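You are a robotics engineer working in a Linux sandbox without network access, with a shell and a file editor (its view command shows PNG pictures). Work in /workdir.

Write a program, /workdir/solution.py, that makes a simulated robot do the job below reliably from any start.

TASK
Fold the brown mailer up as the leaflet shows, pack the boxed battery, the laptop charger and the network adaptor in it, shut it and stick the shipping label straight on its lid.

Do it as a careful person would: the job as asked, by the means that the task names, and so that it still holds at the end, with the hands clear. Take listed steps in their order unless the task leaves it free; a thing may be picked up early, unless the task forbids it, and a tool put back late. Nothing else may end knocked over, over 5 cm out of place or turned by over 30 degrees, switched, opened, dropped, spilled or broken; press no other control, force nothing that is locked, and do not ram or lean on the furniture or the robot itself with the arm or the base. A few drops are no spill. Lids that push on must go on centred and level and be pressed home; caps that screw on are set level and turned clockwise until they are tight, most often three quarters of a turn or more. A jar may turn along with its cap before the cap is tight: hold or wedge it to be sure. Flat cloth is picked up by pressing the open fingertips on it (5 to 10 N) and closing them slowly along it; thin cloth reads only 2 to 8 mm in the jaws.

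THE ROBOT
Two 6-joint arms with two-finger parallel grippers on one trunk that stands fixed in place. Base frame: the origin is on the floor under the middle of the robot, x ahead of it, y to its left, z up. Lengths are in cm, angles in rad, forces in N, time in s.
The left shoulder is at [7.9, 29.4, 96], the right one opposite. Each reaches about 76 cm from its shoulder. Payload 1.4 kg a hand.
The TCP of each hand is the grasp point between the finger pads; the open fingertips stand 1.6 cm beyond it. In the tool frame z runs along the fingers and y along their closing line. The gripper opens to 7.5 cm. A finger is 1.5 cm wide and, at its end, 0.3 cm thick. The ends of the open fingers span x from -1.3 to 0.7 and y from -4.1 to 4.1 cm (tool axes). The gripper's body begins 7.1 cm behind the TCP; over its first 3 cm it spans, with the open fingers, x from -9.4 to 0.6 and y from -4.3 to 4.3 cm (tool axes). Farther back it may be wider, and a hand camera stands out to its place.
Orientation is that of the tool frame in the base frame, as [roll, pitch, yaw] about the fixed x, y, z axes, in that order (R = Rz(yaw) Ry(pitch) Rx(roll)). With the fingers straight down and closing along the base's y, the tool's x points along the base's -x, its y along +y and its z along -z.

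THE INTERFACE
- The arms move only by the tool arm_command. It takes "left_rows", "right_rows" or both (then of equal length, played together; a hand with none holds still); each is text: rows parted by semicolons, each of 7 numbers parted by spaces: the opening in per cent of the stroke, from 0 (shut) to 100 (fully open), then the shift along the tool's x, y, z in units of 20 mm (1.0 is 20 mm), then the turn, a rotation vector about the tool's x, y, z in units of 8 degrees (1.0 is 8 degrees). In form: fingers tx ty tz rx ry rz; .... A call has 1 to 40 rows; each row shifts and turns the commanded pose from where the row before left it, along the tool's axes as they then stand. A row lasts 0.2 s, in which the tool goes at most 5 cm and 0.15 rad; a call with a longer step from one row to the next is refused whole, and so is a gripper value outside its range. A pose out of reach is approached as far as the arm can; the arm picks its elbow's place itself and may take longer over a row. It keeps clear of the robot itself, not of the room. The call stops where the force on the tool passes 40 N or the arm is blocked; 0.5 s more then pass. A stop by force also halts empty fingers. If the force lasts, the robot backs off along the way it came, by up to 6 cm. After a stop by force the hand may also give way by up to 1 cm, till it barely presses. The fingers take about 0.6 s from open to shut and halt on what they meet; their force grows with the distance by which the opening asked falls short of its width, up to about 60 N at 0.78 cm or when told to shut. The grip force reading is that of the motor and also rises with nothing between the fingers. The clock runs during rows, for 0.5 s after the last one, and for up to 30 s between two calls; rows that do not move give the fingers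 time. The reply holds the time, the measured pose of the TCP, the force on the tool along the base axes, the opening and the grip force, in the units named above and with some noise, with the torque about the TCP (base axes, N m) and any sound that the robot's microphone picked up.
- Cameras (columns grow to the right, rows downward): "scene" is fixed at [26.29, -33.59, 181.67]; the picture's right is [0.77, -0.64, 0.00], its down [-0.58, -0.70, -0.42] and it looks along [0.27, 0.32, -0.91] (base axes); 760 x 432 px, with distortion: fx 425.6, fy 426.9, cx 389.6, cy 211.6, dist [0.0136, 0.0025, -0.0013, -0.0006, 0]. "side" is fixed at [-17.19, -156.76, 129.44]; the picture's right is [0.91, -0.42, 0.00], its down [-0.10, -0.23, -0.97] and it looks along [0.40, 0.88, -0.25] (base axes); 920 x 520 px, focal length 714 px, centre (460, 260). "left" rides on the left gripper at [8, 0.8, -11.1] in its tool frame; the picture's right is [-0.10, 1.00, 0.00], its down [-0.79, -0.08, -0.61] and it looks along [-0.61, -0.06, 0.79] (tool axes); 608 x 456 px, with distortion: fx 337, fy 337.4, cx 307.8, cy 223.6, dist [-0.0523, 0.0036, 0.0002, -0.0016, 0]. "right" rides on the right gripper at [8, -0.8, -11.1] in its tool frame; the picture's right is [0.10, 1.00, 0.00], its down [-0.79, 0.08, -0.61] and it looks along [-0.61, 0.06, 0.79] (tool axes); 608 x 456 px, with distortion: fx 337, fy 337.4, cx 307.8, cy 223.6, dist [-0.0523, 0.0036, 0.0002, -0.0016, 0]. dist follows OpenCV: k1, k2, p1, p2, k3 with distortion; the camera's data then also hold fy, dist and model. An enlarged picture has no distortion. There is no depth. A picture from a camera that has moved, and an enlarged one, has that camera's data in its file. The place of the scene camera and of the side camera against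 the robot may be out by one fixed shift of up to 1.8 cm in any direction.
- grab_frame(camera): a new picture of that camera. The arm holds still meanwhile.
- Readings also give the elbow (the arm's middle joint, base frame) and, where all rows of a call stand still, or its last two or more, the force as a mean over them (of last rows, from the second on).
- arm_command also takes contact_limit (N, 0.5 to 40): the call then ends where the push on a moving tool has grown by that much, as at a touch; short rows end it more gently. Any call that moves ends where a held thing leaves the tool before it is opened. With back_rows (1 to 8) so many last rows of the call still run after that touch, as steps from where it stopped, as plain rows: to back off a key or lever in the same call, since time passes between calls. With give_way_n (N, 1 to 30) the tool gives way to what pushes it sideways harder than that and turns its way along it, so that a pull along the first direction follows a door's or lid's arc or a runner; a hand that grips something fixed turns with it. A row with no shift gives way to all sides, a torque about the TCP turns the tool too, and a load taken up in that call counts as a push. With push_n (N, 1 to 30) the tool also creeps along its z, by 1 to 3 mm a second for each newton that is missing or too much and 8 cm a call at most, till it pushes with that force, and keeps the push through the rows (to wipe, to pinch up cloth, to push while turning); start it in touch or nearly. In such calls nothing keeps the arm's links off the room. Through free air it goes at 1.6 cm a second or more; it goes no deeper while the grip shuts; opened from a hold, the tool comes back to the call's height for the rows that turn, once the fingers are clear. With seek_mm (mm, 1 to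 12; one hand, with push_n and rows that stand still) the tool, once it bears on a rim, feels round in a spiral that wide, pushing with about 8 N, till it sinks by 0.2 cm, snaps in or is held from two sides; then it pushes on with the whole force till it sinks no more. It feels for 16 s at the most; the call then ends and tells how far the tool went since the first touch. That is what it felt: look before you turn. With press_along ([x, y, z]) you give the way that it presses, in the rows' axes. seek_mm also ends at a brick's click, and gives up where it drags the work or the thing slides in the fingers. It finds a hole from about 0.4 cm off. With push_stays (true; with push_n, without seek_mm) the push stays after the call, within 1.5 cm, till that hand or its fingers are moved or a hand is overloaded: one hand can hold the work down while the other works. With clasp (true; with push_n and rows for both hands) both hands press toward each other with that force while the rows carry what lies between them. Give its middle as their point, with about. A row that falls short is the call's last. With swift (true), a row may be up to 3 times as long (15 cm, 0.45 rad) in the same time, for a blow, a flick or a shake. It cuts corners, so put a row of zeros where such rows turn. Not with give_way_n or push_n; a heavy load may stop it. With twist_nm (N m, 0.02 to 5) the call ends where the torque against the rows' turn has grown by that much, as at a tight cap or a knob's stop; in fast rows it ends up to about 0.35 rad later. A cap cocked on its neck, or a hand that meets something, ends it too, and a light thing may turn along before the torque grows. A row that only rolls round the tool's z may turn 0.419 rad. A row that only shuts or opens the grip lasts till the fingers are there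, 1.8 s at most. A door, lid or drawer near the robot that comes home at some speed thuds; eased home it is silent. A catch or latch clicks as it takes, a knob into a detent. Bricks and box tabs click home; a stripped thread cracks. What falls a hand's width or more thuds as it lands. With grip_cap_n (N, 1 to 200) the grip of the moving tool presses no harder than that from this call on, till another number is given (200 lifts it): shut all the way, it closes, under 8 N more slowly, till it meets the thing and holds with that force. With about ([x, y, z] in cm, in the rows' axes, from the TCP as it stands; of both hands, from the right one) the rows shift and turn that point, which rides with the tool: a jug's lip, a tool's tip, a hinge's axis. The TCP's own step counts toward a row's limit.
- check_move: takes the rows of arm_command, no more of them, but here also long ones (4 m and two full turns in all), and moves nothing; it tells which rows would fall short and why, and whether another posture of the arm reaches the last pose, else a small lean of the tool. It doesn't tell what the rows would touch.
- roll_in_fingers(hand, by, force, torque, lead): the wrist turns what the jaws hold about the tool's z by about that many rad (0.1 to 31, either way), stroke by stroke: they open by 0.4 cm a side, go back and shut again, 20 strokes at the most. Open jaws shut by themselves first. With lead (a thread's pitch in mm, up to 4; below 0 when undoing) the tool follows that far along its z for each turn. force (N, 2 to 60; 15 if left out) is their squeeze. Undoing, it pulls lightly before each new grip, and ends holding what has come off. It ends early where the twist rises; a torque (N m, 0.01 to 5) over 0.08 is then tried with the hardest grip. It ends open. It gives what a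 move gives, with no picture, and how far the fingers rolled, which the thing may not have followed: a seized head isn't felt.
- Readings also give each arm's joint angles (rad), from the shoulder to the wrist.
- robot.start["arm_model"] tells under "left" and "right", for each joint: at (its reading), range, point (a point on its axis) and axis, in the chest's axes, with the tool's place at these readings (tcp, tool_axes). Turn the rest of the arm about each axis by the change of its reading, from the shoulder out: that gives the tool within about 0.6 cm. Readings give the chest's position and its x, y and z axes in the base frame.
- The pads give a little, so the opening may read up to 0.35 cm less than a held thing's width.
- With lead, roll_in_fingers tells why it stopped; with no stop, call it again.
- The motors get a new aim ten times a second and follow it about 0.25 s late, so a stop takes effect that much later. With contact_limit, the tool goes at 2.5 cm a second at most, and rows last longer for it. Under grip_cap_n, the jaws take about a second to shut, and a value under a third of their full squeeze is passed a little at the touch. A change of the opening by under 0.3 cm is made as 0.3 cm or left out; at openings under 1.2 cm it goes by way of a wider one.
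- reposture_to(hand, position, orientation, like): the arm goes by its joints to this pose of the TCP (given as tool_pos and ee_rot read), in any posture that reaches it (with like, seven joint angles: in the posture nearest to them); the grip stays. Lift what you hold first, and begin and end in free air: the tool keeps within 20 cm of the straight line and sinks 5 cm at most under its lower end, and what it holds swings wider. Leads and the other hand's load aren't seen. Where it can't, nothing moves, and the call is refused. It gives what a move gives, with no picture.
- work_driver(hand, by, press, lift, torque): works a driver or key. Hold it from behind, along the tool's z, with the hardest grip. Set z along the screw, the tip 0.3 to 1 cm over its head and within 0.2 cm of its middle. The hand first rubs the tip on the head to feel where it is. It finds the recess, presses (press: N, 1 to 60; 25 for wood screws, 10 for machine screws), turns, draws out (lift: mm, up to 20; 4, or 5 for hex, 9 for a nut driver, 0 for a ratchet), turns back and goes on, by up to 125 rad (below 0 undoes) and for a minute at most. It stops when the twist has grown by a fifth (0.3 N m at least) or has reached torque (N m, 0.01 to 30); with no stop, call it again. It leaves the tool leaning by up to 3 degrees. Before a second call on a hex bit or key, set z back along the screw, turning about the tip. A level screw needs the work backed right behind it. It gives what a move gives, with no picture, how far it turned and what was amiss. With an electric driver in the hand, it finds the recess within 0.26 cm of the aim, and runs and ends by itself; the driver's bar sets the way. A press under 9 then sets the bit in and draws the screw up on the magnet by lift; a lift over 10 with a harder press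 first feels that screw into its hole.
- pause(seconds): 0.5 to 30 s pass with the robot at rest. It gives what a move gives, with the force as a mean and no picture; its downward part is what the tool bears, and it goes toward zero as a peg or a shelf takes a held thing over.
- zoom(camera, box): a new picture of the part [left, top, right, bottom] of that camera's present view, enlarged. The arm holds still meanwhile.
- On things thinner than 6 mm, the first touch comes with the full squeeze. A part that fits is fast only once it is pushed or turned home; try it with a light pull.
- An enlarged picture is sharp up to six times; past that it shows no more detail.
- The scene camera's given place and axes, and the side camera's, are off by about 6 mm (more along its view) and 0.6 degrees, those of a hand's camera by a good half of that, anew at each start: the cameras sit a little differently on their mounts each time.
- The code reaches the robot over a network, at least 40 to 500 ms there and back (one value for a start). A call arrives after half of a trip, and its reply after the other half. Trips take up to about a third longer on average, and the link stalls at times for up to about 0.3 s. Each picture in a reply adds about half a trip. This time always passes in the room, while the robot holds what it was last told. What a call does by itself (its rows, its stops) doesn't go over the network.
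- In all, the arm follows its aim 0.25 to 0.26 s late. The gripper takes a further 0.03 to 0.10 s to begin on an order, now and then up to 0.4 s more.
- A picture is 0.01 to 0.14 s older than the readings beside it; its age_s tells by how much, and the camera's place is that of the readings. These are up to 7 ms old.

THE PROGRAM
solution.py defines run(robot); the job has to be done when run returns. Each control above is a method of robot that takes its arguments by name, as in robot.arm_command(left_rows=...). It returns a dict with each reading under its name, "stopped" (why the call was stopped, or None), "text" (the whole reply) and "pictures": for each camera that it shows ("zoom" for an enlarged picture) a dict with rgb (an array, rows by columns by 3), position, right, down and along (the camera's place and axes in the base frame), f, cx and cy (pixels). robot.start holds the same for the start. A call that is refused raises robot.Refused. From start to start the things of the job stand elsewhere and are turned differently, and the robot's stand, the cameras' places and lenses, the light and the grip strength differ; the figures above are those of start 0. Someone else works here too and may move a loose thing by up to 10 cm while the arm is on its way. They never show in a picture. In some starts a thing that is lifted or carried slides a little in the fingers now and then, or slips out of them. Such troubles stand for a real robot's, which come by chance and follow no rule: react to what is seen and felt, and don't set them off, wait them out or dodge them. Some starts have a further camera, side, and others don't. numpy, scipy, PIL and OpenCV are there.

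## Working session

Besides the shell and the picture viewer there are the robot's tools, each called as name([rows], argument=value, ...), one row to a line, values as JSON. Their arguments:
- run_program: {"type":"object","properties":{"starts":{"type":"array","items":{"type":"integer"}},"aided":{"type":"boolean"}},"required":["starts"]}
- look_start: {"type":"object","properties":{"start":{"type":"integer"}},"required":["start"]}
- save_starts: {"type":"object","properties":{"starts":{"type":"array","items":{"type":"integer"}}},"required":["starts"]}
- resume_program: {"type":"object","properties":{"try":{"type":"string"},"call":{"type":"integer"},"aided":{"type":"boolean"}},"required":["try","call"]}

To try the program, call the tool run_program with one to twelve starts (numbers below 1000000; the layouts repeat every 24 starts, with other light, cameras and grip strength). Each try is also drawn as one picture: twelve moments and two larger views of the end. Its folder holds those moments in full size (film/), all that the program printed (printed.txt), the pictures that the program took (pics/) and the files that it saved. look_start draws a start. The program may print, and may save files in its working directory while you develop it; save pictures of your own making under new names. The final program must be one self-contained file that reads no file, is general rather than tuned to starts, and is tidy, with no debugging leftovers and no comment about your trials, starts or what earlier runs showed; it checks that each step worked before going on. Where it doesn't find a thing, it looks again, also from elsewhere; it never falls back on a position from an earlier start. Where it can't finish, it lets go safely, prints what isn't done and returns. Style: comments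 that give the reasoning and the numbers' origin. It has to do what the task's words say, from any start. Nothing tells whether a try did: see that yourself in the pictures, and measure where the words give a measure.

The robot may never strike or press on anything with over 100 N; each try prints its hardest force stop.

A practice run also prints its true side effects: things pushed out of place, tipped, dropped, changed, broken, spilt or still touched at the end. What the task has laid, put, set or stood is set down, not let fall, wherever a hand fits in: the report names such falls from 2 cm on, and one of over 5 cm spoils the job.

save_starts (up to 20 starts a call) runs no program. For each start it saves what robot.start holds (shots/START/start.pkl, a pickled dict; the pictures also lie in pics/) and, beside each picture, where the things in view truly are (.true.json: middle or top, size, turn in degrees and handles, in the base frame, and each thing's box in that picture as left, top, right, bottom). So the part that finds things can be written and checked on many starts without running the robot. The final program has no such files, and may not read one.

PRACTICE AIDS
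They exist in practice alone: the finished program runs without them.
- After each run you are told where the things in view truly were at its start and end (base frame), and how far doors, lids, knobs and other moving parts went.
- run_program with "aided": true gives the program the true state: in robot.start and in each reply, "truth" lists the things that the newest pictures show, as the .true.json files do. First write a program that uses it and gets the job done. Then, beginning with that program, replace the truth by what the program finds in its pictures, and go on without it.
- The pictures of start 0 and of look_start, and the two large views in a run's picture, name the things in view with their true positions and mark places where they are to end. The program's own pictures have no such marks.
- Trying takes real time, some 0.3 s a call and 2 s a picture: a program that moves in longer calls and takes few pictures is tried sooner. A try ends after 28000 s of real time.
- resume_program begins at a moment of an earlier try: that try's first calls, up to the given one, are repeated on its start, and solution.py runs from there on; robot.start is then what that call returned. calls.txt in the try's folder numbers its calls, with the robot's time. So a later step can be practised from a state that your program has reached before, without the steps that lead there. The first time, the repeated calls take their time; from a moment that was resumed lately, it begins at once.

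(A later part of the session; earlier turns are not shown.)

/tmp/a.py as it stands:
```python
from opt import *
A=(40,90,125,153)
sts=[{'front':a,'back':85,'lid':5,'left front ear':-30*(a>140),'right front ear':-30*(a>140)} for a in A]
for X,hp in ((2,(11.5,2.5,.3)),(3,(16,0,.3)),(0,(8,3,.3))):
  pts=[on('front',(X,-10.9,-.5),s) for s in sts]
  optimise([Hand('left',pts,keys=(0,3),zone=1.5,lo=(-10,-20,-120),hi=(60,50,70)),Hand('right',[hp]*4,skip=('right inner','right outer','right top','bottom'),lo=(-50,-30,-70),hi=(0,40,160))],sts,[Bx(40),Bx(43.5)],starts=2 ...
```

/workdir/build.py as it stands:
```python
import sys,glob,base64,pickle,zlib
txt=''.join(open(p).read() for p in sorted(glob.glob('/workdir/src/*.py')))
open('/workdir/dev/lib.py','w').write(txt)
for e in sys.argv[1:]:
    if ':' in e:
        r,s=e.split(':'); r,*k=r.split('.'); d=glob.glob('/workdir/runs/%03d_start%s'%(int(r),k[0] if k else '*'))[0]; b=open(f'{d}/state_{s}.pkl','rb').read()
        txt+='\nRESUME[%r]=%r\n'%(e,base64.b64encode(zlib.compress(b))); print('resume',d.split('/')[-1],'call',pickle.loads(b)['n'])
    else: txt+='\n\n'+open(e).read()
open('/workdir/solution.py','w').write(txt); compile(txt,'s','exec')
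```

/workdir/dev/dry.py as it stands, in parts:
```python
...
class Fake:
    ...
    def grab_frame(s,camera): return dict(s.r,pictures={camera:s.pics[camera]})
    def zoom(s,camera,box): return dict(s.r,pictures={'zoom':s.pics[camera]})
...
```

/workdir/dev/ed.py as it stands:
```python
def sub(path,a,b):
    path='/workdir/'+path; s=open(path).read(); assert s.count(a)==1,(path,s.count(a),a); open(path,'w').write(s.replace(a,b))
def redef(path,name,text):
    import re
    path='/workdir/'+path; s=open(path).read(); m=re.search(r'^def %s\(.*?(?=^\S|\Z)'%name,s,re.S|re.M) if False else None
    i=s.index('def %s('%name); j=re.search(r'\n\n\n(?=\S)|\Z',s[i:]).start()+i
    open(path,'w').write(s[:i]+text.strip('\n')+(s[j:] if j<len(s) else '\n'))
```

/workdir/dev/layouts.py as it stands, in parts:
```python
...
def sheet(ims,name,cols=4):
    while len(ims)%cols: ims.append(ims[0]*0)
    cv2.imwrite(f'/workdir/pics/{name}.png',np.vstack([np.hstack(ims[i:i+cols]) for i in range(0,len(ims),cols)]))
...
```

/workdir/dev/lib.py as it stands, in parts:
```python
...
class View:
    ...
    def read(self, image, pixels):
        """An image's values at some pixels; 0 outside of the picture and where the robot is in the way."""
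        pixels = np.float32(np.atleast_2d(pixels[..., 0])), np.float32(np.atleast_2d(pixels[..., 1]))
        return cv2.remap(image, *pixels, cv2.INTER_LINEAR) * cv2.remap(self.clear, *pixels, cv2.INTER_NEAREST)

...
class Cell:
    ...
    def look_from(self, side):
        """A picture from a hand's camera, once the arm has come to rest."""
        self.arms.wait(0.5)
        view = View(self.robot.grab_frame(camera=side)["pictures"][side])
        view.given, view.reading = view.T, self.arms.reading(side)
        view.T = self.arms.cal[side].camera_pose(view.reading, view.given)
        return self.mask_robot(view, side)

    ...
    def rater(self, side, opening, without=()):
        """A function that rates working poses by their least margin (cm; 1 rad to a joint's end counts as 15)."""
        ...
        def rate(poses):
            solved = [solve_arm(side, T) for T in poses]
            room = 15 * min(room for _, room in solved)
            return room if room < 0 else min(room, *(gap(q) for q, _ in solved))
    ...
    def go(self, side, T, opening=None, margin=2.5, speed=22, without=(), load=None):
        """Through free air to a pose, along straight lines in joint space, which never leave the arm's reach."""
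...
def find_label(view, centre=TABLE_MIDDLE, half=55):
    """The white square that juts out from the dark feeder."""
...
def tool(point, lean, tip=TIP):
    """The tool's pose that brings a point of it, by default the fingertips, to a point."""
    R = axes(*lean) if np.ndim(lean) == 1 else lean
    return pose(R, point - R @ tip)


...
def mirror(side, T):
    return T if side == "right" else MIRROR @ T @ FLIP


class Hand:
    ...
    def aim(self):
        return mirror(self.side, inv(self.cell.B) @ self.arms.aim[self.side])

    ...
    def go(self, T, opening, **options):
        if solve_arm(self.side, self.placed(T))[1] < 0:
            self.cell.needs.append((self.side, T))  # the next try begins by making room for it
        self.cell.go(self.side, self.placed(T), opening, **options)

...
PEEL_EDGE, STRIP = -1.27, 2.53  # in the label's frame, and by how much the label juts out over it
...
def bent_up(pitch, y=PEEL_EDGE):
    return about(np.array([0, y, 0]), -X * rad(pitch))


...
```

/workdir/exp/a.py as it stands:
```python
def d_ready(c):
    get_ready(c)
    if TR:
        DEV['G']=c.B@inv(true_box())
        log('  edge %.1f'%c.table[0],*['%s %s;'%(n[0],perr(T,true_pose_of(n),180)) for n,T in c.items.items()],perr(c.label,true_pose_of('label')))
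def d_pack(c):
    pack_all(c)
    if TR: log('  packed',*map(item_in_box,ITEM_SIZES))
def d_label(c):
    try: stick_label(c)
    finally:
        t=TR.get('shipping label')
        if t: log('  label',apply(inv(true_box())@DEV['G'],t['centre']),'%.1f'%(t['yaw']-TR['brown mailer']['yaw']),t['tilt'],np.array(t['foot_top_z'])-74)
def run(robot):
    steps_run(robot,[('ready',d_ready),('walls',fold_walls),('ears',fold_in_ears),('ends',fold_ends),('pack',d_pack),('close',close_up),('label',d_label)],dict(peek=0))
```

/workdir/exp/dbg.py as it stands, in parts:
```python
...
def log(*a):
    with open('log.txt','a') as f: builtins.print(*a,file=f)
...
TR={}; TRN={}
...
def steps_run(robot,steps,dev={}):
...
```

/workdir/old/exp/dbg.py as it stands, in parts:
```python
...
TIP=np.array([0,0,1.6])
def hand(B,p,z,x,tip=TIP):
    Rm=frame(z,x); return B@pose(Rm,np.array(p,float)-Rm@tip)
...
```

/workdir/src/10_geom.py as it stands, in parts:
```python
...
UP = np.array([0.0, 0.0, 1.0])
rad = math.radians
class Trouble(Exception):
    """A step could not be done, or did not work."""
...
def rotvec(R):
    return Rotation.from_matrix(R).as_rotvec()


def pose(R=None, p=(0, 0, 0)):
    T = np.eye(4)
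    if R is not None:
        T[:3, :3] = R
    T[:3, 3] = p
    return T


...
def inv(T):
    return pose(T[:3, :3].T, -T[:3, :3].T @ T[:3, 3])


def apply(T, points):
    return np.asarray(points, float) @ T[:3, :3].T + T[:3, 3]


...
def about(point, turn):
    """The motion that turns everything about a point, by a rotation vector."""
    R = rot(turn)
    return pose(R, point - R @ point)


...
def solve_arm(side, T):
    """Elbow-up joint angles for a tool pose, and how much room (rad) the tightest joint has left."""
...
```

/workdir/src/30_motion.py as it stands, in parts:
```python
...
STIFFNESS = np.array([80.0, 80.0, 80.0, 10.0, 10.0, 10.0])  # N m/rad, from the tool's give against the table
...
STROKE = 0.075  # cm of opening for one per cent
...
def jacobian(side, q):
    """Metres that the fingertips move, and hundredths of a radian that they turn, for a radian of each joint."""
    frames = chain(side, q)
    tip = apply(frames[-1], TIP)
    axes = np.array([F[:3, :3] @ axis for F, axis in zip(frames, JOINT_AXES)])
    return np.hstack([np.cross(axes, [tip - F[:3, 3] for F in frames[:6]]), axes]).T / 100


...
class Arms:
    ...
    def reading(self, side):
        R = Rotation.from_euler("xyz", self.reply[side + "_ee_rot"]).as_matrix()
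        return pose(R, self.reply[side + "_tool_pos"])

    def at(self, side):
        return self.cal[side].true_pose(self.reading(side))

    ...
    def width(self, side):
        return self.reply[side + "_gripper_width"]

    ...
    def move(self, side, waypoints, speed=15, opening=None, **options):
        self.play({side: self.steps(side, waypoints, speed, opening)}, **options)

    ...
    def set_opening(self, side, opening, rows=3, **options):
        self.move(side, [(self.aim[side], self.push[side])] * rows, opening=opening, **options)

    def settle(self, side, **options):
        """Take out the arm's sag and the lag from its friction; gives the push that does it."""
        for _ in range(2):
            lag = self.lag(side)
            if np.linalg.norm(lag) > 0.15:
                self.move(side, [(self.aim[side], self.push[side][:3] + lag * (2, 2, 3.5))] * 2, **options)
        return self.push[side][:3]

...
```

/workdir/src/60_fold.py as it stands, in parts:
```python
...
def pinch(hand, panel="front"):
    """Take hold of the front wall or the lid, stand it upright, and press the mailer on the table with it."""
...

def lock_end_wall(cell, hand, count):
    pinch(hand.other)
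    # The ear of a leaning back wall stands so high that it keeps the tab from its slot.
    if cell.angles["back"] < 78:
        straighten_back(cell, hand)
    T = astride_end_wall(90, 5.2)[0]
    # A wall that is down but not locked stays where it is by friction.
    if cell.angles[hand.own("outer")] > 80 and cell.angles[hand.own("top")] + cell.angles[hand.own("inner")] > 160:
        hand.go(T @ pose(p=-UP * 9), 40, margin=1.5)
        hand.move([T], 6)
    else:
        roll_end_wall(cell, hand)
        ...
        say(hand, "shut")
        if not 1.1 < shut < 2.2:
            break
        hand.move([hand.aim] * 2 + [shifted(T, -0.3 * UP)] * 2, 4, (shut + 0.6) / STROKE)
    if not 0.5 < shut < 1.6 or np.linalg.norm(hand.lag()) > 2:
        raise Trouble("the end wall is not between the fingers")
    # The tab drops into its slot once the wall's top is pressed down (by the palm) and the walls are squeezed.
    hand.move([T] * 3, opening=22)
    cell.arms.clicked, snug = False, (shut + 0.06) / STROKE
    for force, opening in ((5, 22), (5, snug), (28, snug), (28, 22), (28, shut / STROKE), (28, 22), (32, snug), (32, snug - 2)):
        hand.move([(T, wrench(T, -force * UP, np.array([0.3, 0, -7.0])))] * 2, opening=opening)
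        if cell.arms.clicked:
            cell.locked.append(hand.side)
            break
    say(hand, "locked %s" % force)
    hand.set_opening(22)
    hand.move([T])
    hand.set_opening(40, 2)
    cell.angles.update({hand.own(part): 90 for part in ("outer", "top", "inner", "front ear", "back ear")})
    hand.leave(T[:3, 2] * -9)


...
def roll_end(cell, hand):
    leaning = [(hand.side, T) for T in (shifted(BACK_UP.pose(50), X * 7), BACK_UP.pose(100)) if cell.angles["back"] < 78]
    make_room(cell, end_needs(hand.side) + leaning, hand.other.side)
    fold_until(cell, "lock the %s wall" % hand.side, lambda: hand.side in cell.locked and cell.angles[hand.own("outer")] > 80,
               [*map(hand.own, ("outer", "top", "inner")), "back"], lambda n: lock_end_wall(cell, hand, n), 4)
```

```bash
cd /workdir; for d in 091_start4 095_start12 096_start12 097_start12 098_start12 099_start12 100_start12 108_start5; do echo "## $d"; cut -c1-130 runs/$d/log.txt | head -34; done; grep -n -A14 "^def on_label" runs/109_start5/solution.py | head -12
```

```text
## 091_start4
== take
   shipping label [58.4, -30.0, 81.5] -102.0 0 in box [29.5 19.3  7.5]
0.7 w0.03 g52 r t=678 [ 1.1 -2.   0.8] err [ 0.2 -0.   0.4] F [-0.1  1.2 -1.4]  |  None None | 
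0.4 w0.03 g50 r t=688 [ 0.6 -2.1  0.8] err [ 0.  -0.1  0.4] F [ 0.3  2.4 -2.2]  |  None None | 
  free at 0.4 10 2.598031469691063
   shipping label [56.2, -30.3, 87.9] -103.0 10 in box [30.  17.2 13.9]
{'name': 'shipping label', 'centre': [56.2, -30.3, 87.9], 'size': [7.6, 7.6, 0.0], 'yaw': -103.0, 'tilt': 10, 'foot_top_z': [86.7,
dyaw -0.907858544511484 [ 0.15 -0.62  3.58]
== stick
7 r t=698 [ 1.9 -2.  14.7] err [ 0.1 -0.1 -0.3] F [-0.1 -0.1  0.5]  |  None None | 
   7 [ 1.7  0.  14.4] -96.0 12 [13.1 15.7]
3 r t=700 [ 1.8 -2.1 10.8] err [ 0.1 -0.2 -0.2] F [-0.1  0.6  0.1]  |  None None | 
   3 [ 1.7 -0.1 10.3] -96.0 14 [ 9.  11.7]
2 r t=701 [ 1.9 -2.3  9.7] err [ 0.1 -0.3 -0.3] F [-0.2  1.2 -0. ]  |  None None | 
   2 [ 1.7 -0.2  9.2] -96.0 14 [ 7.9 10.6]
1 r t=702 [ 1.9 -2.3  8.8] err [ 0.1 -0.3 -0.2] F [-0.3  1.5 -0.3]  |  None None | 
   1 [ 1.7 -0.2  8.6] -96.0 13 [7.5 9.7]
0 r t=704 [ 1.9 -2.2  7.9] err [ 0.1 -0.2 -0.1] F [-0.2  1.2 -0.3]  |  None None | 
   0 [ 1.7 -0.1  8.1] -96.0 2 [7.4 8.8]
== letgo
open r t=705 [ 1.9 -2.1  8. ] err [ 0.2 -0.4 -0.4] F [-0.3  1.3  0. ]  |  None None | 
   open [ 1.7 -0.1  8. ] -95.0 5 [7.6 8.4]
1 r t=706 [ 1.9 -2.9  8. ] err [ 0.2 -0.2 -0.5] F [ 0.1 -0.7  0.8]  |  None None | 
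   1 [ 1.8 -0.6  8. ] -96.0 5 [7.5 8.4]
2.5 r t=708 [ 1.9 -4.2  8. ] err [ 0.2 -0.  -0.7] F [ 0.2 -1.9  1.6]  |  None None | 
   2.5 [ 1.8 -2.1  8. ] -96.0 6 [7.5 8.5]
5 r t=710 [ 2.  -6.9  8.1] err [ 0.3 -0.2 -0.8] F [-0.1 -0.6  1.5]  |  None None | 
   5 [ 1.9 -4.8  8. ] -96.0 8 [7.4 8.7]
## 095_start12
0.1 -0.1 -0.4 [66.3, -35.6, 81.5] y-115 t0 [81.5, 81.6]
-2.6 1.5 0 [-2.6 -2.2  0.6] [-2.6 -2.5  0.7] [-2.6 -2.4  0.9] 0.0 [66.3, -35.6, 82.2] y-115 t0 [81.5, 82.9]
3.0 1.3 20 [ 2.7 -1.7  1.9] [ 2.8 -2.6  1. ] [ 2.8 -2.6  1.2] 0.0 [66.5, -35.7, 82.2] y-115 t0 [81.5, 82.9]
0.4 0.7 0 [ 0.2 -2.8  1.1] [ 0.2 -2.9  1.1] [ 0.1 -2.8  1.2] 0.01 [66.4, -35.7, 82.2] y-115 t0 [81.4, 82.9]
0.0 0.7 20 [ 0.1 -3.   1. ] [-0.  -3.   1.1] [ 0.  -2.8  1.3] 0.0 [66.4, -35.7, 82.2] y-115 t0 [81.4, 82.9]
== lab n114 t176 p5 cpu0 52.1 8.6 109 
## 096_start12
[(0, np.float64(1.3)), (5, np.float64(1.7)), (10, np.float64(2.1)), (15, np.float64(2.5)), (20, np.float64(2.9)), (30, np.float64(
0.1 -0.1 -0.3 [66.3, -35.6, 81.5] y-115 t0 [81.5, 81.6]
[ 0.2 -1.7  0.4] [ 0.2 -1.7  0.1]
(0, -3, 0) [ 0.  -1.8  0. ] 0.02 [66.3, -35.6, 81.6] y-115 t0 [81.5, 81.7]

(0, -8, 0) [ 0.  -1.8 -0. ] 0.02 [66.3, -35.6, 81.6] y-115 t0 [81.5, 81.7]

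(0, -8, 5) [-0.  -1.8  0.2] 0.02 [66.3, -35.6, 81.6] y-115 t0 [81.5, 81.7]

(0, 0, 8) [ 0.2 -1.6  0.5] 0.02 [66.3, -35.5, 81.6] y-115 t0 [81.5, 81.7]

clock: 141.5
left_tool_pos: [27.28, 18.1, 97.22]
left_ee_rot: [-3.128, 0.203, -3.102]
left_contact_force: [-1.3, -0.2, -0.7]
left_mean force: [-1.14, 0.89, -0.59]
left_ft_torque: [-0.04, 0.0, -0.02]
left_gripper_width: 0.0
left_grip_force: 33.7
left_joint angles: [0.482, -0.131, 0.0, 1.962, 1.129, 1.658, 0.513]
left_elbow: [4.7, 30.7, 122.21]
right_tool_pos: [62.72, -34.11, 82.75]
right_ee_rot: [-1.588, 0.033, -2.024]
right_contact_force: [-0.1, 0.9, -5.6]
right_mean force: [-0.04, 0.79, -6.66]
right_ft_torque: [0.02, 0.17, 0.08]
right_gripper_width: 0.02
right_grip_force: 53.0
right_joint angles: [0.162, 1.173, 0.0, 1.778, -1.358, 2.187, -1.525]
right_elbow: [32.01, -25.8, 106.21]
right joints allow a turn about the tool's z of: [1.571, -0.349]
chest position: [0.02, -0.01, 96.0]
chest axes: [[1.0, 0.0, -0.0001], [0.0, 1.0, 0.0001], [0.0001, -0.0001, 1.0]]
== lab n90 t143 p5 cpu0 52.1 8.6 109 
## 097_start12
up [ 0.1 -1.6  0.5] 0.02 [66.3, -35.6, 81.9] y-115 t0 [81.5, 82.3]
  off [ 0.3 -4.6  0.2] 2.22 [66.3, -35.6, 81.5] y-115 t0 [81.5, 81.6]
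back [ 0.  -1.9  0.2] 0.02 [66.3, -35.6, 81.9] y-115 t0 [81.5, 82.3]
  off [ 0.3 -4.6  0.5] 2.22 [66.3, -35.6, 81.5] y-115 t0 [81.5, 81.6]
8 [ 0.1 -1.7  0.3] 0.02 [66.3, -35.6, 81.9] y-115 t0 [81.5, 82.3]
3 [ 0.1 -1.7  0.3] 0.02 [66.3, -35.6, 81.9] y-115 t0 [81.5, 82.3]
200 [ 0.1 -1.7  0.3] 0.02 [66.3, -35.6, 81.9] y-115 t0 [81.5, 82.3]
1 [ 0.1 -1.7  0.3] 0.02 [66.3, -35.6, 81.9] y-115 t0 [81.5, 82.3]
200 [ 0.1 -1.7  0.3] 0.02 [66.3, -35.6, 81.9] y-115 t0 [81.5, 82.3]
  off [ 0.4 -4.7  0.4] 2.22 [66.3, -35.6, 81.5] y-115 t0 [81.5, 81.6]
(1, 0, 0) [ 0.2 -1.8  0.3] 0.03 [66.3, -35.6, 81.9] y-115 t0 [81.5, 82.3]
(0, 1, 0) [ 0.4 -2.   0.2] 0.03 [66.0, -35.5, 81.9] y-113 t0 [81.5, 82.3]
(0, 0, 1) [ 0.4 -2.   0.3] 0.03 [66.0, -35.5, 81.9] y-113 t0 [81.5, 82.2]
  off [ 0.4 -4.6  0.5] 2.22 [66.0, -35.5, 81.5] y-113 t0 [81.4, 81.6]
-0.5 [-1.3 -2.9 -0.3] 0.0 [66.0, -35.5, 81.2] y-113 t0 [80.7, 81.6]
0.5 [-1.3 -3.  -0.2] 0.0 [66.0, -35.5, 81.2] y-113 t0 [80.8, 81.6]
1.5 [-1.2 -3.  -0.2] 0.0 [66.0, -35.5, 81.2] y-113 t0 [80.9, 81.6]
2.5 [-1.2 -3.  -0.2] 0.0 [66.0, -35.5, 81.2] y-113 t0 [80.9, 81.6]
3.5 [-1.2 -3.  -0.2] 0.0 [66.0, -35.5, 81.2] y-113 t0 [80.9, 81.6]
  off [ 3.2 -5.9  0.4] 2.2 [65.9, -35.6, 81.5] y-112 t0 [81.5, 81.6]
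== lab n143 t198 p21 cpu1 52.1 8.6 109 
## 098_start12
(0.5, 1.15) [ 0.4 -1.9  1.7]0.00 [ 0.3 -1.7  1.9]0.00 [ 0.2 -1.6  2. ]0.00 [ 0.2 -1.6  2.1]0.00 [ 0.2 -1.5  2.2]0.00 [ 0.  -1.6  2
20 [ 0.  -1.6  2.4] 0.0 [66.3, -35.6, 81.5] y-115 t0 [81.5, 81.6]
(0.25, 1.15) [ 0.1 -2.   1.9]0.00 [ 0.2 -1.7  2.1]0.00 [ 0.2 -1.8  2. ]0.00 [ 0.  -1.6  2.2]0.00 [ 0.1 -1.6  2.3]0.00 [ 0.1 -1.6  
20 [ 0.1 -1.6  2.3] 0.0 [66.3, -35.6, 81.5] y-115 t0 [81.5, 81.6]
(0, 1.15) [-0.2 -1.9  1.8]0.00 [-0.4 -1.7  2.2]0.00 [-0.5 -1.7  2.1]0.00 [-0.5 -1.7  2.3]0.00
12 [-0.5 -1.7  2.3] 0.0 [66.3, -35.6, 81.5] y-115 t0 [81.4, 81.6]
(-0.25, 1.15) [-0.5 -1.9  1.9]0.00 [-0.7 -1.6  2.3]0.00
4 [-0.7 -1.6  2.3] 0.0 [66.3, -35.6, 81.5] y-115 t0 [81.5, 81.6]
(-0.5, 1.15) [-0.4 -2.2  1.2]0.00 [-0.6 -2.   1.7]0.00 [-0.6 -1.9  1.7]0.00 [-0.7 -1.8  1.7]0.00 [-0.7 -1.7  1.9]0.00 [-0.8 -1.7  
26 [-1.  -1.6  2.1] 0.0 [66.3, -35.6, 81.5] y-115 t0 [81.5, 81.6]
(-0.75, 1.15) [-0.8 -2.   1.6]0.00 [-0.9 -1.8  1.8]0.00 [-0.8 -1.7  1.9]0.00 [-0.8 -1.7  1.8]0.00 [-0.8 -1.7  1.9]0.00 [-0.8 -1.7 
26 [-1.  -1.6  2.3] 0.0 [66.3, -35.6, 81.5] y-115 t0 [81.5, 81.6]
== lab n156 t219 p7 cpu1 52.1 8.6 109 
## 099_start12
(0.3, 1.3, 10) [ 0.4 -2.5  0.2] [ 0.3 -2.5  0.4]0.03 [ 0.3 -2.3  0.4]0.03 [ 0.2 -2.2  0.4]0.03 [ 0.2 -2.3  0.5]0.03 [-0.3 -2.   2.
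25 [-0.3 -2.   2.5] 0.03 [66.5, -35.5, 84.1] y-112 t6 [83.6, 84.7]
FAIL lab Trouble('free')
## 100_start12
(0.1, 1.2, 10, (22, 22)) [-0.2 -2.7  0.3] [-0.2 -2.6  0.6]0.02 [-0.2 -2.6  0.5]0.02
22 [-0.2 -2.6  0.5] 0.02 [66.3, -35.6, 81.8] y-115 t0 [81.5, 82.0]
(0.1, 0.9, 10, (22, 22)) [-0.6 -2.5  3.1] [-1.1 -1.8  7.7]0.00
22 [-1.1 -1.8  7.7] 0.0 [66.3, -35.6, 81.5] y-115 t0 [81.5, 81.6]
(0.4, 0.9, 10, (0, 0)) [ 0.3 -3.   0.3] [ 0.4 -3.   0.6]0.01 [ 0.4 -3.   0.6]0.01
0 [ 0.4 -3.   0.6] 0.01 [66.3, -35.6, 81.8] y-115 t0 [81.5, 82.0]
(1, 1.3, 10, (-10, 0, 10, 20, 30)) [ 0.9 -2.4  0.3] [ 0.9 -2.4  0.4]0.03 [ 1.2 -2.4  0.4]0.03 [ 0.4 -1.8  4. ]0.03
10 [ 0.4 -1.8  4. ] 0.03 [66.9, -35.3, 85.5] y-108 t6 [84.9, 86.2]
FAIL lab Trouble('free')
## 108_start5
pinch 0.1 22 20 [-0.2 -2.4  0.6] 0.03 51.7
   0 22 20 (0, -6, 0) [-0.2 -2.6  0.2] sk22 0.03 54.9 -39.8 y-96 t0 [81.5, 82.4]
   0 22 40 (0, -6, 0) [-0.1 -2.4 -0. ] sk22 0.03 54.9 -39.8 y-96 t0 [81.5, 83.2]
   0 22 60 (0, -6, 0) [-0.2 -2.3 -0.2] sk22 0.03 54.9 -39.9 y-96 t0 [81.5, 83.8]
   0 22 75 (0, -6, 0) [-0.2 -2.5 -0.2] sk22 0.03 54.9 -39.9 y-96 t0 [81.5, 84.0]
   0 22 90 (0, -6, 0) [-0.2 -2.8 -0.3] sk22 0.03 54.9 -39.9 y-96 t0 [81.5, 84.1]
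   0 22 90 (0, -14, 0) [-0.1 -3.6  0.1] sk22 0.0 55.1 -39.8 y-96 t2 [81.7, 84.5]
pinch 0.1 22 20 [-0.3 -2.7  0.7] 0.03 50.7
   0 22 20 (0, 0, 5) [-0.3 -2.7  0.4] sk23 0.03 54.9 -39.8 y-96 t0 [81.5, 82.5]
   0 10 20 (0, 0, 5) [-0.1 -2.8  0.4] sk11 0.03 54.9 -39.8 y-97 t0 [81.5, 82.4]
   0 0 20 (0, 0, 5) [-0.  -2.8  0.4] sk1 0.03 55.0 -39.7 y-97 t0 [81.5, 82.5]
   0 -10 20 (0, 0, 5) [ 0.2 -2.9  0.4] sk-10 0.03 55.0 -39.7 y-97 t0 [81.5, 82.4]
   0 -20 20 (0, 0, 5) [ 0.5 -3.   0.3] sk-20 0.03 55.0 -39.7 y-97 t0 [81.5, 82.5]
pinch -2.2 22 20 [-2.7 -2.7  0.7] 0.0 50.6
   0 22 20 (0, -6, 0) [-2.7 -2.9  0.2] sk23 0.0 55.0 -39.7 y-97 t0 [81.5, 82.5]
   0 22 60 (0, -6, 0) [-2.7 -3.3  0.2] sk23 0.0 55.0 -39.9 y-97 t18 [81.5, 84.7]
FAIL lab Trouble('free')
2145:def on_label(x, skew, way):
2146-    """The pads 1.3 cm deep on the label's free strip, turned in their own plane; the camera stands toward one way."""
2147-    point = np.array([x, -3.15, 0])
2148-    return mirror(way, about(point, UP * rad(skew)) @ tool(point, (0, 90, 90)) @ pose(p=UP * 0.7))
2149-
2150-
2151-def bent_up(pitch, y=PEEL_EDGE):
2152-    return about(np.array([0, y, 0]), -X * rad(pitch))
2153-
2154-
2155-def label_approach(cell):
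2156-    """The pitch, skew and way round to take the label with: as flat and as straight as the arm allows."""
```

```bash
cd /workdir; cat > /tmp/e.py <<'E'
from ed import *
sub('src/60_fold.py','''    cell.arms.clicked, snug = False, (shut + 0.06) / STROKE
''','''    snug = (shut + 0.06) / STROKE
''')
sub('src/60_fold.py','''        if cell.arms.clicked:
            cell.locked.append(hand.side)
            break
''','''        if cell.arms.clicked:
            break
''')
sub('src/60_fold.py','''def lock_end_wall(cell, hand, count):
    pinch(hand.other)
''','''def lock_end_wall(cell, hand, count):
    pinch(hand.other)
    cell.arms.clicked = False
''')
sub('src/60_fold.py','''lambda: hand.side in cell.locked and cell.angles''','''lambda: cell.arms.clicked and cell.angles''')
E
cd dev; PYTHONPATH=. python3 /tmp/e.py; cd ..; grep -n "locked" src/*.py | cut -c1-170
cat > exp/l3.py <<'E'
def lab():
    t=TR['shipping label']; return 'y%.0f t%.0f %s'%(t['yaw'],t['tilt'],np.array(t['foot_top_z'])-81.5)
def felt6(arms,side):
    q=solve_arm(side,arms.reading(side))[0]; tq=(solve_arm(side,arms.cmd[side])[0]-q)*STIFFNESS
    return np.linalg.solve(jacobian(side,q).T,tq)
def grip_at(x,skew,depth=1.35,way='right'):
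    point=np.array([x,-3.15,0]); return mirror(way,about(point,UP*rad(skew))@tool(point,(0,90,90))@pose(p=UP*(depth-.65)))
def trial(c,x,skew,pitch,marks,way='right',cap=200,depth=1.35,pics=0):
    """marks: (skew,pitch,roll,force)"""
    arms=c.arms; rate=c.rater('right',50)
    looks=[c.label@bent_up(s)@grip_at(x,5)@pose(p=(4,0,-11)) for s in range(80,44,-5)]
    c.go('right',max(looks,key=lambda T:min(rate([T]),1.5)),50)
    L=c.label=find_label(c.look_from('right'),c.label[:2,3],3); first=L@bent_up(pitch)@grip_at(x,skew,depth,way); push=None
    def closing(a,play=0.): return (first@pose(p=UP*STRIP*(1-math.cos(rad(a)))),push,2*(STRIP*math.sin(rad(a))+play)/STROKE)
    around,_,op=closing(pitch,.9); c.go('right',around@pose(p=-UP*3),op,margin=1.5,speed=10); push=np.clip(arms.settle('right'),-4,4)
    arms.move('right',[(around,push)]*2,5); arms.move('right',[closing(a) for a in range(pitch,19,-10)]+[(first,push)],4); arms.set_opening('right',0,5,grip_cap_n=cap)
    def show(tag):
        w=felt6(arms,'right'); P=inv(L)@arms.at('right'); r=rotvec(P[:3,:3]@(inv(L)@arms.aim['right'])[:3,:3].T)
        if pics: c.robot.zoom(camera='right',box=[170,130,430,325])
        else: c.robot.grab_frame(camera='right')
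        log('  ',tag,apply(P,TIP),'rot',np.degrees(r).round(),'F',(w[:3]@L[:3,:3]).round(),'M',(w[3:]@L[:3,:3]).round(),arms.width('right'),lab())
        if TR['shipping label']['foot_top_z'][0]>82.2: raise Trouble('free')
    log('pinch',x,skew,pitch,depth); show('shut')
    for sk,p,roll,f in marks:
        T=L@about(np.array([x,0,0]),Y*rad(roll))@bent_up(p)@grip_at(x,sk,depth,way); F=L[:3,:3]@np.array(f,float)
        arms.move('right',[(T,push+F)]*3,4); show((sk,p,roll,f))
    arms.move('right',[(first,push),(first,push),(first,push,op),(first,push),first@pose(p=-UP*6)],5)
def lifts(sk,p,roll=0,fs=(5,10)): return [(sk,p,roll,(0,0,f)) for f in fs]
def d_lab(c):
    exec(open_text)
def run(robot): steps_run(robot,[('ready',d_ready),('lab',d_lab)])
E
cat > dev/lab.sh <<'E'
#!/bin/bash
cd /workdir; python3 - <<P
open('/tmp/l4.py','w').write('open_text=%r\n'%open('/tmp/trial.py').read())
P
python3 build.py exp/dbg.py exp/trk.py exp/l3.py /tmp/l4.py ${1:-116.4:ready}
E
chmod +x dev/lab.sh; cat > /tmp/trial.py <<'E'
trial(c,-2.5,5,15,lifts(5,15)+[(5,15,r,(0,0,6)) for r in (-4,-8,0,4,8,12)]+[(5,p,0,(0,0,6)) for p in (30,45)],pics=1)
trial(c,-2.5,5,25,lifts(5,25),pics=1)
trial(c,-2.2,22,20,lifts(22,20),pics=1)
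E
dev/lab.sh
```

```text
src/40_cell.py:20:        self.locked, self.packed = [], []  # the end walls that have clicked home, and the items in the mailer
src/60_fold.py:306:    # A wall that is down but not locked stays where it is by friction.
src/60_fold.py:329:    say(hand, "locked %s" % force)
src/90_run.py:26:    """A locked end makes the mailer too stiff to get under the other one, so both are raised first."""
resume 116_start4 call 59
```

resume_program(try="116_start4", call=59, aided=true)

```text
start 4: the program crashed; ended at 107 s after 0 calls; force stops 0; side effects: none; picture: runs/117_start4/film.png
truly, at the start (base frame, cm): brown mailer middle [45.3, 2.2, 74.1], turned -81.0 degrees; boxed battery middle [56.8, 41.1, 74.8], turned -91.0 degrees; brown mailer inside top [45.7, 2.2, 74.3], turned -81.0 degrees; laptop charger middle [33.1, 35.3, 75.1], turned 85.0 degrees; network adaptor middle [58.2, -16.3, 74.8], turned 33.0 degrees; shipping label middle [58.4, -30.0, 81.5], turned -102.0 degrees; brown mailer left front ear middle [35.1, 12.9, 74.1], turned to -0.0 degrees (shut 90.0, open 0.0); brown mailer left inner wall middle [42.0, 23.8, 74.1], turned to 0.0 degrees (shut 90.0, open 0.0); brown mailer left wall top middle [42.6, 19.9, 74.1], turned to 0.0 degrees (shut 90.0, open 0.0); brown mailer left outer wall middle [43.2, 16.0, 74.1], turned to -0.0 degrees (shut 90.0, open 0.0); brown mailer left back ear middle [51.7, 15.4, 74.1], turned to 0.0 degrees (shut 90.0, open 0.0); brown mailer front wall middle [36.8, 0.9, 74.1], turned to -0.0 degrees (shut 90.0, open 0.0); brown mailer left lid wing middle [60.1, 16.4, 74.1], turned to 0.0 degrees (shut 90.0, open 0.0); brown mailer back wall middle [53.7, 3.4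, 74.1], turned to -0.0 degrees (shut 90.0, open 0.0); brown mailer right inner wall middle [48.5, -19.5, 74.1], turned to 0.0 degrees (shut 90.0, open 0.0); brown mailer right front ear middle [38.8, -11.1, 74.1], turned to -0.0 degrees (shut 90.0, open 0.0)
truly, at the end (base frame, cm): brown mailer middle [45.3, 2.2, 74.1], turned -81.0 degrees; boxed battery middle [56.8, 41.1, 74.8], turned -91.0 degrees; brown mailer inside top [45.7, 2.2, 74.3], turned -81.0 degrees; laptop charger middle [33.1, 35.3, 75.1], turned 85.0 degrees; network adaptor middle [58.2, -16.3, 74.8], turned 33.0 degrees; shipping label middle [58.4, -30.0, 81.5], turned -102.0 degrees; brown mailer left inner wall middle [42.0, 23.8, 74.1], turned to 0.0 degrees (shut 90.0, open 0.0); brown mailer left wall top middle [42.6, 19.9, 74.1], turned to 0.0 degrees (shut 90.0, open 0.0); brown mailer left front ear middle [35.1, 12.9, 74.1], turned to -0.0 degrees (shut 90.0, open 0.0); brown mailer left outer wall middle [43.2, 16.0, 74.1], turned to -0.0 degrees (shut 90.0, open 0.0); brown mailer right inner wall middle [48.5, -19.5, 74.1], turned to 0.0 degrees (shut 90.0, open 0.0); brown mailer right front ear middle [38.8, -11.1, 74.1], turned to -0.0 degrees (shut 90.0, open 0.0); brown mailer right wall top middle [48.0, -15.6, 74.1], turned to 0.0 degrees (shut 90.0, open 0.0); brown mailer right outer wall middle [47.4, -11.7, 74.1], turned to -0.0 degrees (shut 90.0, open 0.0); brown mailer left back ear middle [51.7, 15.4, 74.1], turned to 0.0 degrees (shut 90.0, open 0.0); label feeder middle [62.8, -31.0, 77.7], turned -102.0 degrees
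truly, parts that move: brown mailer left front ear turns from 90 (shut) to 0 (open) degrees: -0 at the start, -0 to -0 on the way, -0 at the end; brown mailer left inner wall turns from 90 (shut) to 0 (open) degrees: 0 at the start, 0 to 0 on the way, 0 at the end; brown mailer left wall top turns from 90 (shut) to 0 (open) degrees: 0 at the start, 0 to 0 on the way, 0 at the end; brown mailer left outer wall turns from 90 (shut) to 0 (open) degrees: -0 at the start, -0 to -0 on the way, -0 at the end; brown mailer left back ear turns from 90 (shut) to 0 (open) degrees: 0 at the start, 0 to 0 on the way, 0 at the end; brown mailer front wall turns from 90 (shut) to 0 (open) degrees: -0 at the start, -0 to -0 on the way, -0 at the end; brown mailer left lid wing turns from 90 (shut) to 0 (open) degrees: 0 at the start, 0 to 0 on the way, 0 at the end; brown mailer back wall turns from 90 (shut) to 0 (open) degrees: -0 at the start, -0 to -0 on the way, -0 at the end
Traceback (most recent call last):
  File "solution.py", line 2695, in run
    def run(robot): steps_run(robot,[('ready',d_ready),('lab',d_lab)])
                                              ^^^^^^^
NameError: name 'd_ready' is not defined. Did you mean: 'get_ready'?
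```

```bash
cd /workdir; d=$(ls -d runs/* | tail -1); echo $d; cut -c1-170 $d/log.txt; ls $d/pics | grep png | tr '\n' ' '
```

```text
runs/117_start4cut: runs/117_start4/log.txt: No such file or directory
ls: cannot access 'runs/117_start4/pics': No such file or directory
```

```bash
cd /workdir; sed -i "s#exp/trk.py exp/l3.py#exp/trk.py exp/a.py exp/l3.py#" dev/lab.sh; dev/lab.sh; cat > dev/last.sh <<'E'
#!/bin/bash
cd /workdir; n=$(ls runs | tail -1 | cut -d_ -f1)
for d in runs/${1:-$n}_*; do echo "#### $d"; grep -v -E '^    (apex|under|landed|edge|45|up|rolled|down|slid|over) ' $d/log.txt | cut -c1-${W:-170}; done
E
chmod +x dev/last.sh
```

```text
resume 116_start4 call 59
```

resume_program(try="116_start4", call=59, aided=true)

```text
start 4: the program ran to its end; ended at 139 s after 21 calls; force stops 0; side effects: sp label is still touched; picture: runs/118_start4/film.png
truly, at the start (base frame, cm): brown mailer middle [45.3, 2.2, 74.1], turned -81.0 degrees; boxed battery middle [56.8, 41.1, 74.8], turned -91.0 degrees; brown mailer inside top [45.7, 2.2, 74.3], turned -81.0 degrees; laptop charger middle [33.1, 35.3, 75.1], turned 85.0 degrees; network adaptor middle [58.2, -16.3, 74.8], turned 33.0 degrees; shipping label middle [58.4, -30.0, 81.5], turned -102.0 degrees; brown mailer left front ear middle [35.1, 12.9, 74.1], turned to -0.0 degrees (shut 90.0, open 0.0); brown mailer left inner wall middle [42.0, 23.8, 74.1], turned to 0.0 degrees (shut 90.0, open 0.0); brown mailer left wall top middle [42.6, 19.9, 74.1], turned to 0.0 degrees (shut 90.0, open 0.0); brown mailer left outer wall middle [43.2, 16.0, 74.1], turned to -0.0 degrees (shut 90.0, open 0.0); brown mailer left back ear middle [51.7, 15.4, 74.1], turned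 to 0.0 degrees (shut 90.0, open 0.0); brown mailer front wall middle [36.8, 0.9, 74.1], turned to -0.0 degrees (shut 90.0, open 0.0); brown mailer left lid wing middle [60.1, 16.4, 74.1], turned to 0.0 degrees (shut 90.0, open 0.0); brown mailer back wall middle [53.7, 3.4, 74.1], turned to -0.0 degrees (shut 90.0, open 0.0); brown mailer right inner wall middle [48.5, -19.5, 74.1], turned to 0.0 degrees (shut 90.0, open 0.0); brown mailer right front ear middle [38.8, -11.1, 74.1], turned to -0.0 degrees (shut 90.0, open 0.0)
truly, at the end (base frame, cm): brown mailer middle [45.3, 2.2, 74.1], turned -81.0 degrees; boxed battery middle [56.8, 41.1, 74.8], turned -91.0 degrees; brown mailer inside top [45.7, 2.2, 74.3], turned -81.0 degrees; laptop charger middle [33.1, 35.3, 75.1], turned 85.0 degrees; network adaptor middle [58.2, -16.3, 74.8], turned 33.0 degrees; shipping label middle [59.3, -29.6, 84.3], turned -103.0 degrees; label feeder middle [62.8, -30.9, 77.7], turned -102.0 degrees; brown mailer right inner wall middle [48.5, -19.5, 74.1], turned to 0.0 degrees (shut 90.0, open 0.0); brown mailer right wall top middle [48.0, -15.6, 74.1], turned to 0.0 degrees (shut 90.0, open 0.0); brown mailer right outer wall middle [47.4, -11.7, 74.1], turned to -0.0 degrees (shut 90.0, open 0.0); brown mailer right back ear middle [55.4, -8.6, 74.1], turned to 0.0 degrees (shut 90.0, open 0.0); brown mailer right lid wing middle [63.7, -7.0, 74.1], turned to 0.0 degrees (shut 90.0, open 0.0); brown mailer right front ear middle [38.8, -11.1, 74.1], turned to -0.0 degrees (shut 90.0, open 0.0); brown mailer left inner wall middle [42.0, 23.8, 74.1], turned to 0.0 degrees (shut 90.0, open 0.0); brown mailer back wall middle [53.7, 3.4, 74.1], turned to -0.0 degrees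 (shut 90.0, open 0.0); brown mailer left wall top middle [42.6, 19.9, 74.1], turned to 0.0 degrees (shut 90.0, open 0.0)
truly, parts that move: brown mailer left front ear turns from 90 (shut) to 0 (open) degrees: -0 at the start, -0 to -0 on the way, -0 at the end; brown mailer left inner wall turns from 90 (shut) to 0 (open) degrees: 0 at the start, 0 to 0 on the way, 0 at the end; brown mailer left wall top turns from 90 (shut) to 0 (open) degrees: 0 at the start, 0 to 0 on the way, 0 at the end; brown mailer left outer wall turns from 90 (shut) to 0 (open) degrees: -0 at the start, -0 to -0 on the way, -0 at the end; brown mailer left back ear turns from 90 (shut) to 0 (open) degrees: 0 at the start, 0 to 0 on the way, 0 at the end; brown mailer front wall turns from 90 (shut) to 0 (open) degrees: -0 at the start, -0 to -0 on the way, -0 at the end; brown mailer left lid wing turns from 90 (shut) to 0 (open) degrees: 0 at the start, 0 to 0 on the way, 0 at the end; brown mailer back wall turns from 90 (shut) to 0 (open) degrees: -0 at the start, -0 to -0 on the way, -0 at the end
```

```bash
cd /workdir; dev/last.sh; ls runs/118*/pics | grep png | tr '\n' ' '
```

```text
#### runs/118_start4
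pinch -2.5 5 15 1.35
   shut [-2.6 -2.4  0.3] rot [ 1. -0.  0.] F [ 0. -0.  3.] M [-113.    7.    2.] 0.0 y-102 t0 [0.  0.7]
   (5, 15, 0, (0, 0, 5)) [-2.6 -2.4  0.5] rot [1. 0. 0.] F [-1.  1.  7.] M [-99.  -0. -21.] 0.0 y-102 t0 [0.  0.7]
   (5, 15, 0, (0, 0, 10)) [-2.7 -2.4  0.8] rot [1. 0. 0.] F [-0.  1. 12.] M [-98.   1. -17.] 0.0 y-102 t0 [0.  0.8]
   (5, 15, -4, (0, 0, 6)) [-2.8 -2.4  0.6] rot [1. 3. 1.] F [-3.  3.  4.] M [  7. -51. -64.] 0.0 y-102 t0 [0.  0.7]
   (5, 15, -8, (0, 0, 6)) [-2.9 -2.4  0.6] rot [1. 5. 0.] F [-3.  4.  3.] M [ 35. -91. -68.] 0.03 y-102 t0 [0.  0.7]
   (5, 15, 0, (0, 0, 6)) [-2.9 -1.8  3.7] rot [ 7.  3. -0.] F [-1.  4.  5.] M [-148.  -12.  -30.] 0.0 y-102 t17 [1.3 4.1]
FAIL lab Trouble('free')
080_right.png 090_zoom.png 092_zoom.png 094_zoom.png 097_zoom.png 099_zoom.png 101_zoom.png 
```

```bash
cd /workdir; cat > dev/grid.py <<'E'
import sys,glob,cv2,numpy as np
fs=[f for a in sys.argv[3:] for f in sorted(glob.glob(a))]; W,n=int(sys.argv[1]),int(sys.argv[2]); ims=[]
for f in fs:
    i=cv2.imread(f); i=cv2.resize(i,(W,W*3//4),interpolation=cv2.INTER_AREA); cv2.putText(i,f.split('/')[-1][:-4],(4,16),0,.5,(0,255,255),1); ims.append(i)
ims+=[ims[0]*0]*(-len(ims)%n); cv2.imwrite('/workdir/pics/sheet.png',np.vstack([np.hstack(ims[i:i+n]) for i in range(0,len(ims),n)]))
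E
python3 dev/grid.py 480 3 'runs/118_start4/pics/*zoom.png'
```

```text
(no output)
```

View /workdir/pics/sheet.png

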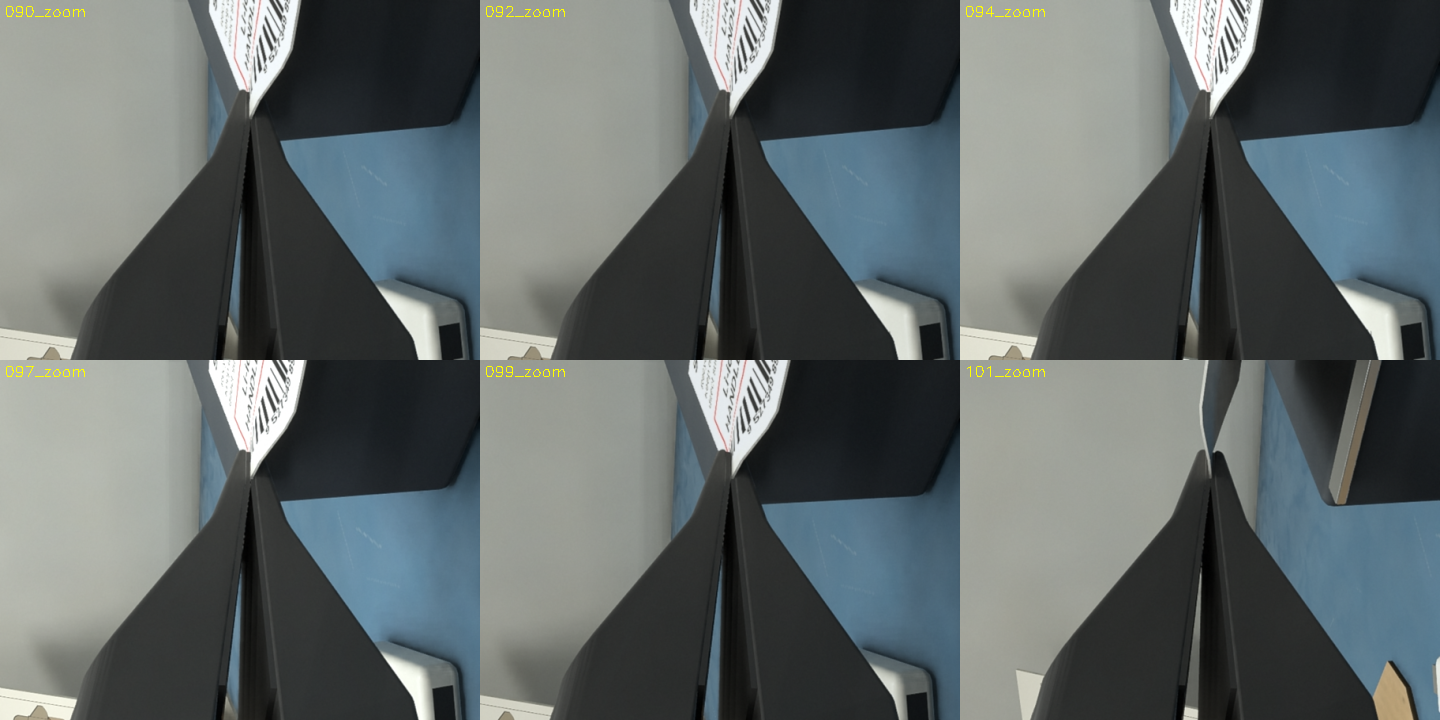

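```bash
cd /workdir; cat > /tmp/trial.py <<'E'
trial(c,0,5,15,[(5,15,r,(0,0,6)) for r in (0,2,-2,0,4,-4,0,6,-6,0,8,-8,0,10,-10,0)])
E
dev/lab.sh
```

```text
resume 116_start4 call 59
```

resume_program(try="116_start4", call=59, aided=true)

```text
start 4: the program ran to its end; ended at 161 s after 43 calls; force stops 0; side effects: none; picture: runs/119_start4/film.png
truly, at the start (base frame, cm): brown mailer middle [45.3, 2.2, 74.1], turned -81.0 degrees; boxed battery middle [56.8, 41.1, 74.8], turned -91.0 degrees; brown mailer inside top [45.7, 2.2, 74.3], turned -81.0 degrees; laptop charger middle [33.1, 35.3, 75.1], turned 85.0 degrees; network adaptor middle [58.2, -16.3, 74.8], turned 33.0 degrees; shipping label middle [58.4, -30.0, 81.5], turned -102.0 degrees; brown mailer left front ear middle [35.1, 12.9, 74.1], turned to -0.0 degrees (shut 90.0, open 0.0); brown mailer left inner wall middle [42.0, 23.8, 74.1], turned to 0.0 degrees (shut 90.0, open 0.0); brown mailer left wall top middle [42.6, 19.9, 74.1], turned to 0.0 degrees (shut 90.0, open 0.0); brown mailer left outer wall middle [43.2, 16.0, 74.1], turned to -0.0 degrees (shut 90.0, open 0.0); brown mailer left back ear middle [51.7, 15.4, 74.1], turned to 0.0 degrees (shut 90.0, open 0.0); brown mailer front wall middle [36.8, 0.9, 74.1], turned to -0.0 degrees (shut 90.0, open 0.0); brown mailer left lid wing middle [60.1, 16.4, 74.1], turned to 0.0 degrees (shut 90.0, open 0.0); brown mailer back wall middle [53.7, 3.4, 74.1], turned to -0.0 degrees (shut 90.0, open 0.0); brown mailer right inner wall middle [48.5, -19.5, 74.1], turned to 0.0 degrees (shut 90.0, open 0.0); brown mailer right front ear middle [38.8, -11.1, 74.1], turned to -0.0 degrees (shut 90.0, open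 0.0)
truly, at the end (base frame, cm): brown mailer middle [45.3, 2.2, 74.1], turned -81.0 degrees; boxed battery middle [56.8, 41.1, 74.8], turned -91.0 degrees; brown mailer inside top [45.7, 2.2, 74.3], turned -81.0 degrees; laptop charger middle [33.1, 35.3, 75.1], turned 85.0 degrees; network adaptor middle [58.2, -16.3, 74.8], turned 33.0 degrees; shipping label middle [58.2, -30.0, 81.5], turned -101.0 degrees; brown mailer right inner wall middle [48.5, -19.5, 74.1], turned to 0.0 degrees (shut 90.0, open 0.0); label feeder middle [62.6, -30.9, 77.7], turned -101.0 degrees; brown mailer right wall top middle [48.0, -15.6, 74.1], turned to 0.0 degrees (shut 90.0, open 0.0); brown mailer right outer wall middle [47.4, -11.7, 74.1], turned to -0.0 degrees (shut 90.0, open 0.0); brown mailer right front ear middle [38.8, -11.1, 74.1], turned to -0.0 degrees (shut 90.0, open 0.0); brown mailer right back ear middle [55.4, -8.6, 74.1], turned to 0.0 degrees (shut 90.0, open 0.0); brown mailer right lid wing middle [63.7, -7.0, 74.1], turned to 0.0 degrees (shut 90.0, open 0.0); brown mailer left inner wall middle [42.0, 23.8, 74.1], turned to 0.0 degrees (shut 90.0, open 0.0); brown mailer left wall top middle [42.6, 19.9, 74.1], turned to 0.0 degrees (shut 90.0, open 0.0); brown mailer front wall middle [36.8, 0.9, 74.1], turned to -0.0 degrees (shut 90.0, open 0.0)
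truly, parts that move: brown mailer left front ear turns from 90 (shut) to 0 (open) degrees: -0 at the start, -0 to -0 on the way, -0 at the end; brown mailer left inner wall turns from 90 (shut) to 0 (open) degrees: 0 at the start, 0 to 0 on the way, 0 at the end; brown mailer left wall top turns from 90 (shut) to 0 (open) degrees: 0 at the start, 0 to 0 on the way, 0 at the end; brown mailer left outer wall turns from 90 (shut) to 0 (open) degrees: -0 at the start, -0 to -0 on the way, -0 at the end; brown mailer left back ear turns from 90 (shut) to 0 (open) degrees: 0 at the start, 0 to 0 on the way, 0 at the end; brown mailer front wall turns from 90 (shut) to 0 (open) degrees: -0 at the start, -0 to -0 on the way, -0 at the end; brown mailer left lid wing turns from 90 (shut) to 0 (open) degrees: 0 at the start, 0 to 0 on the way, 0 at the end; brown mailer back wall turns from 90 (shut) to 0 (open) degrees: -0 at the start, -0 to -0 on the way, -0 at the end
```

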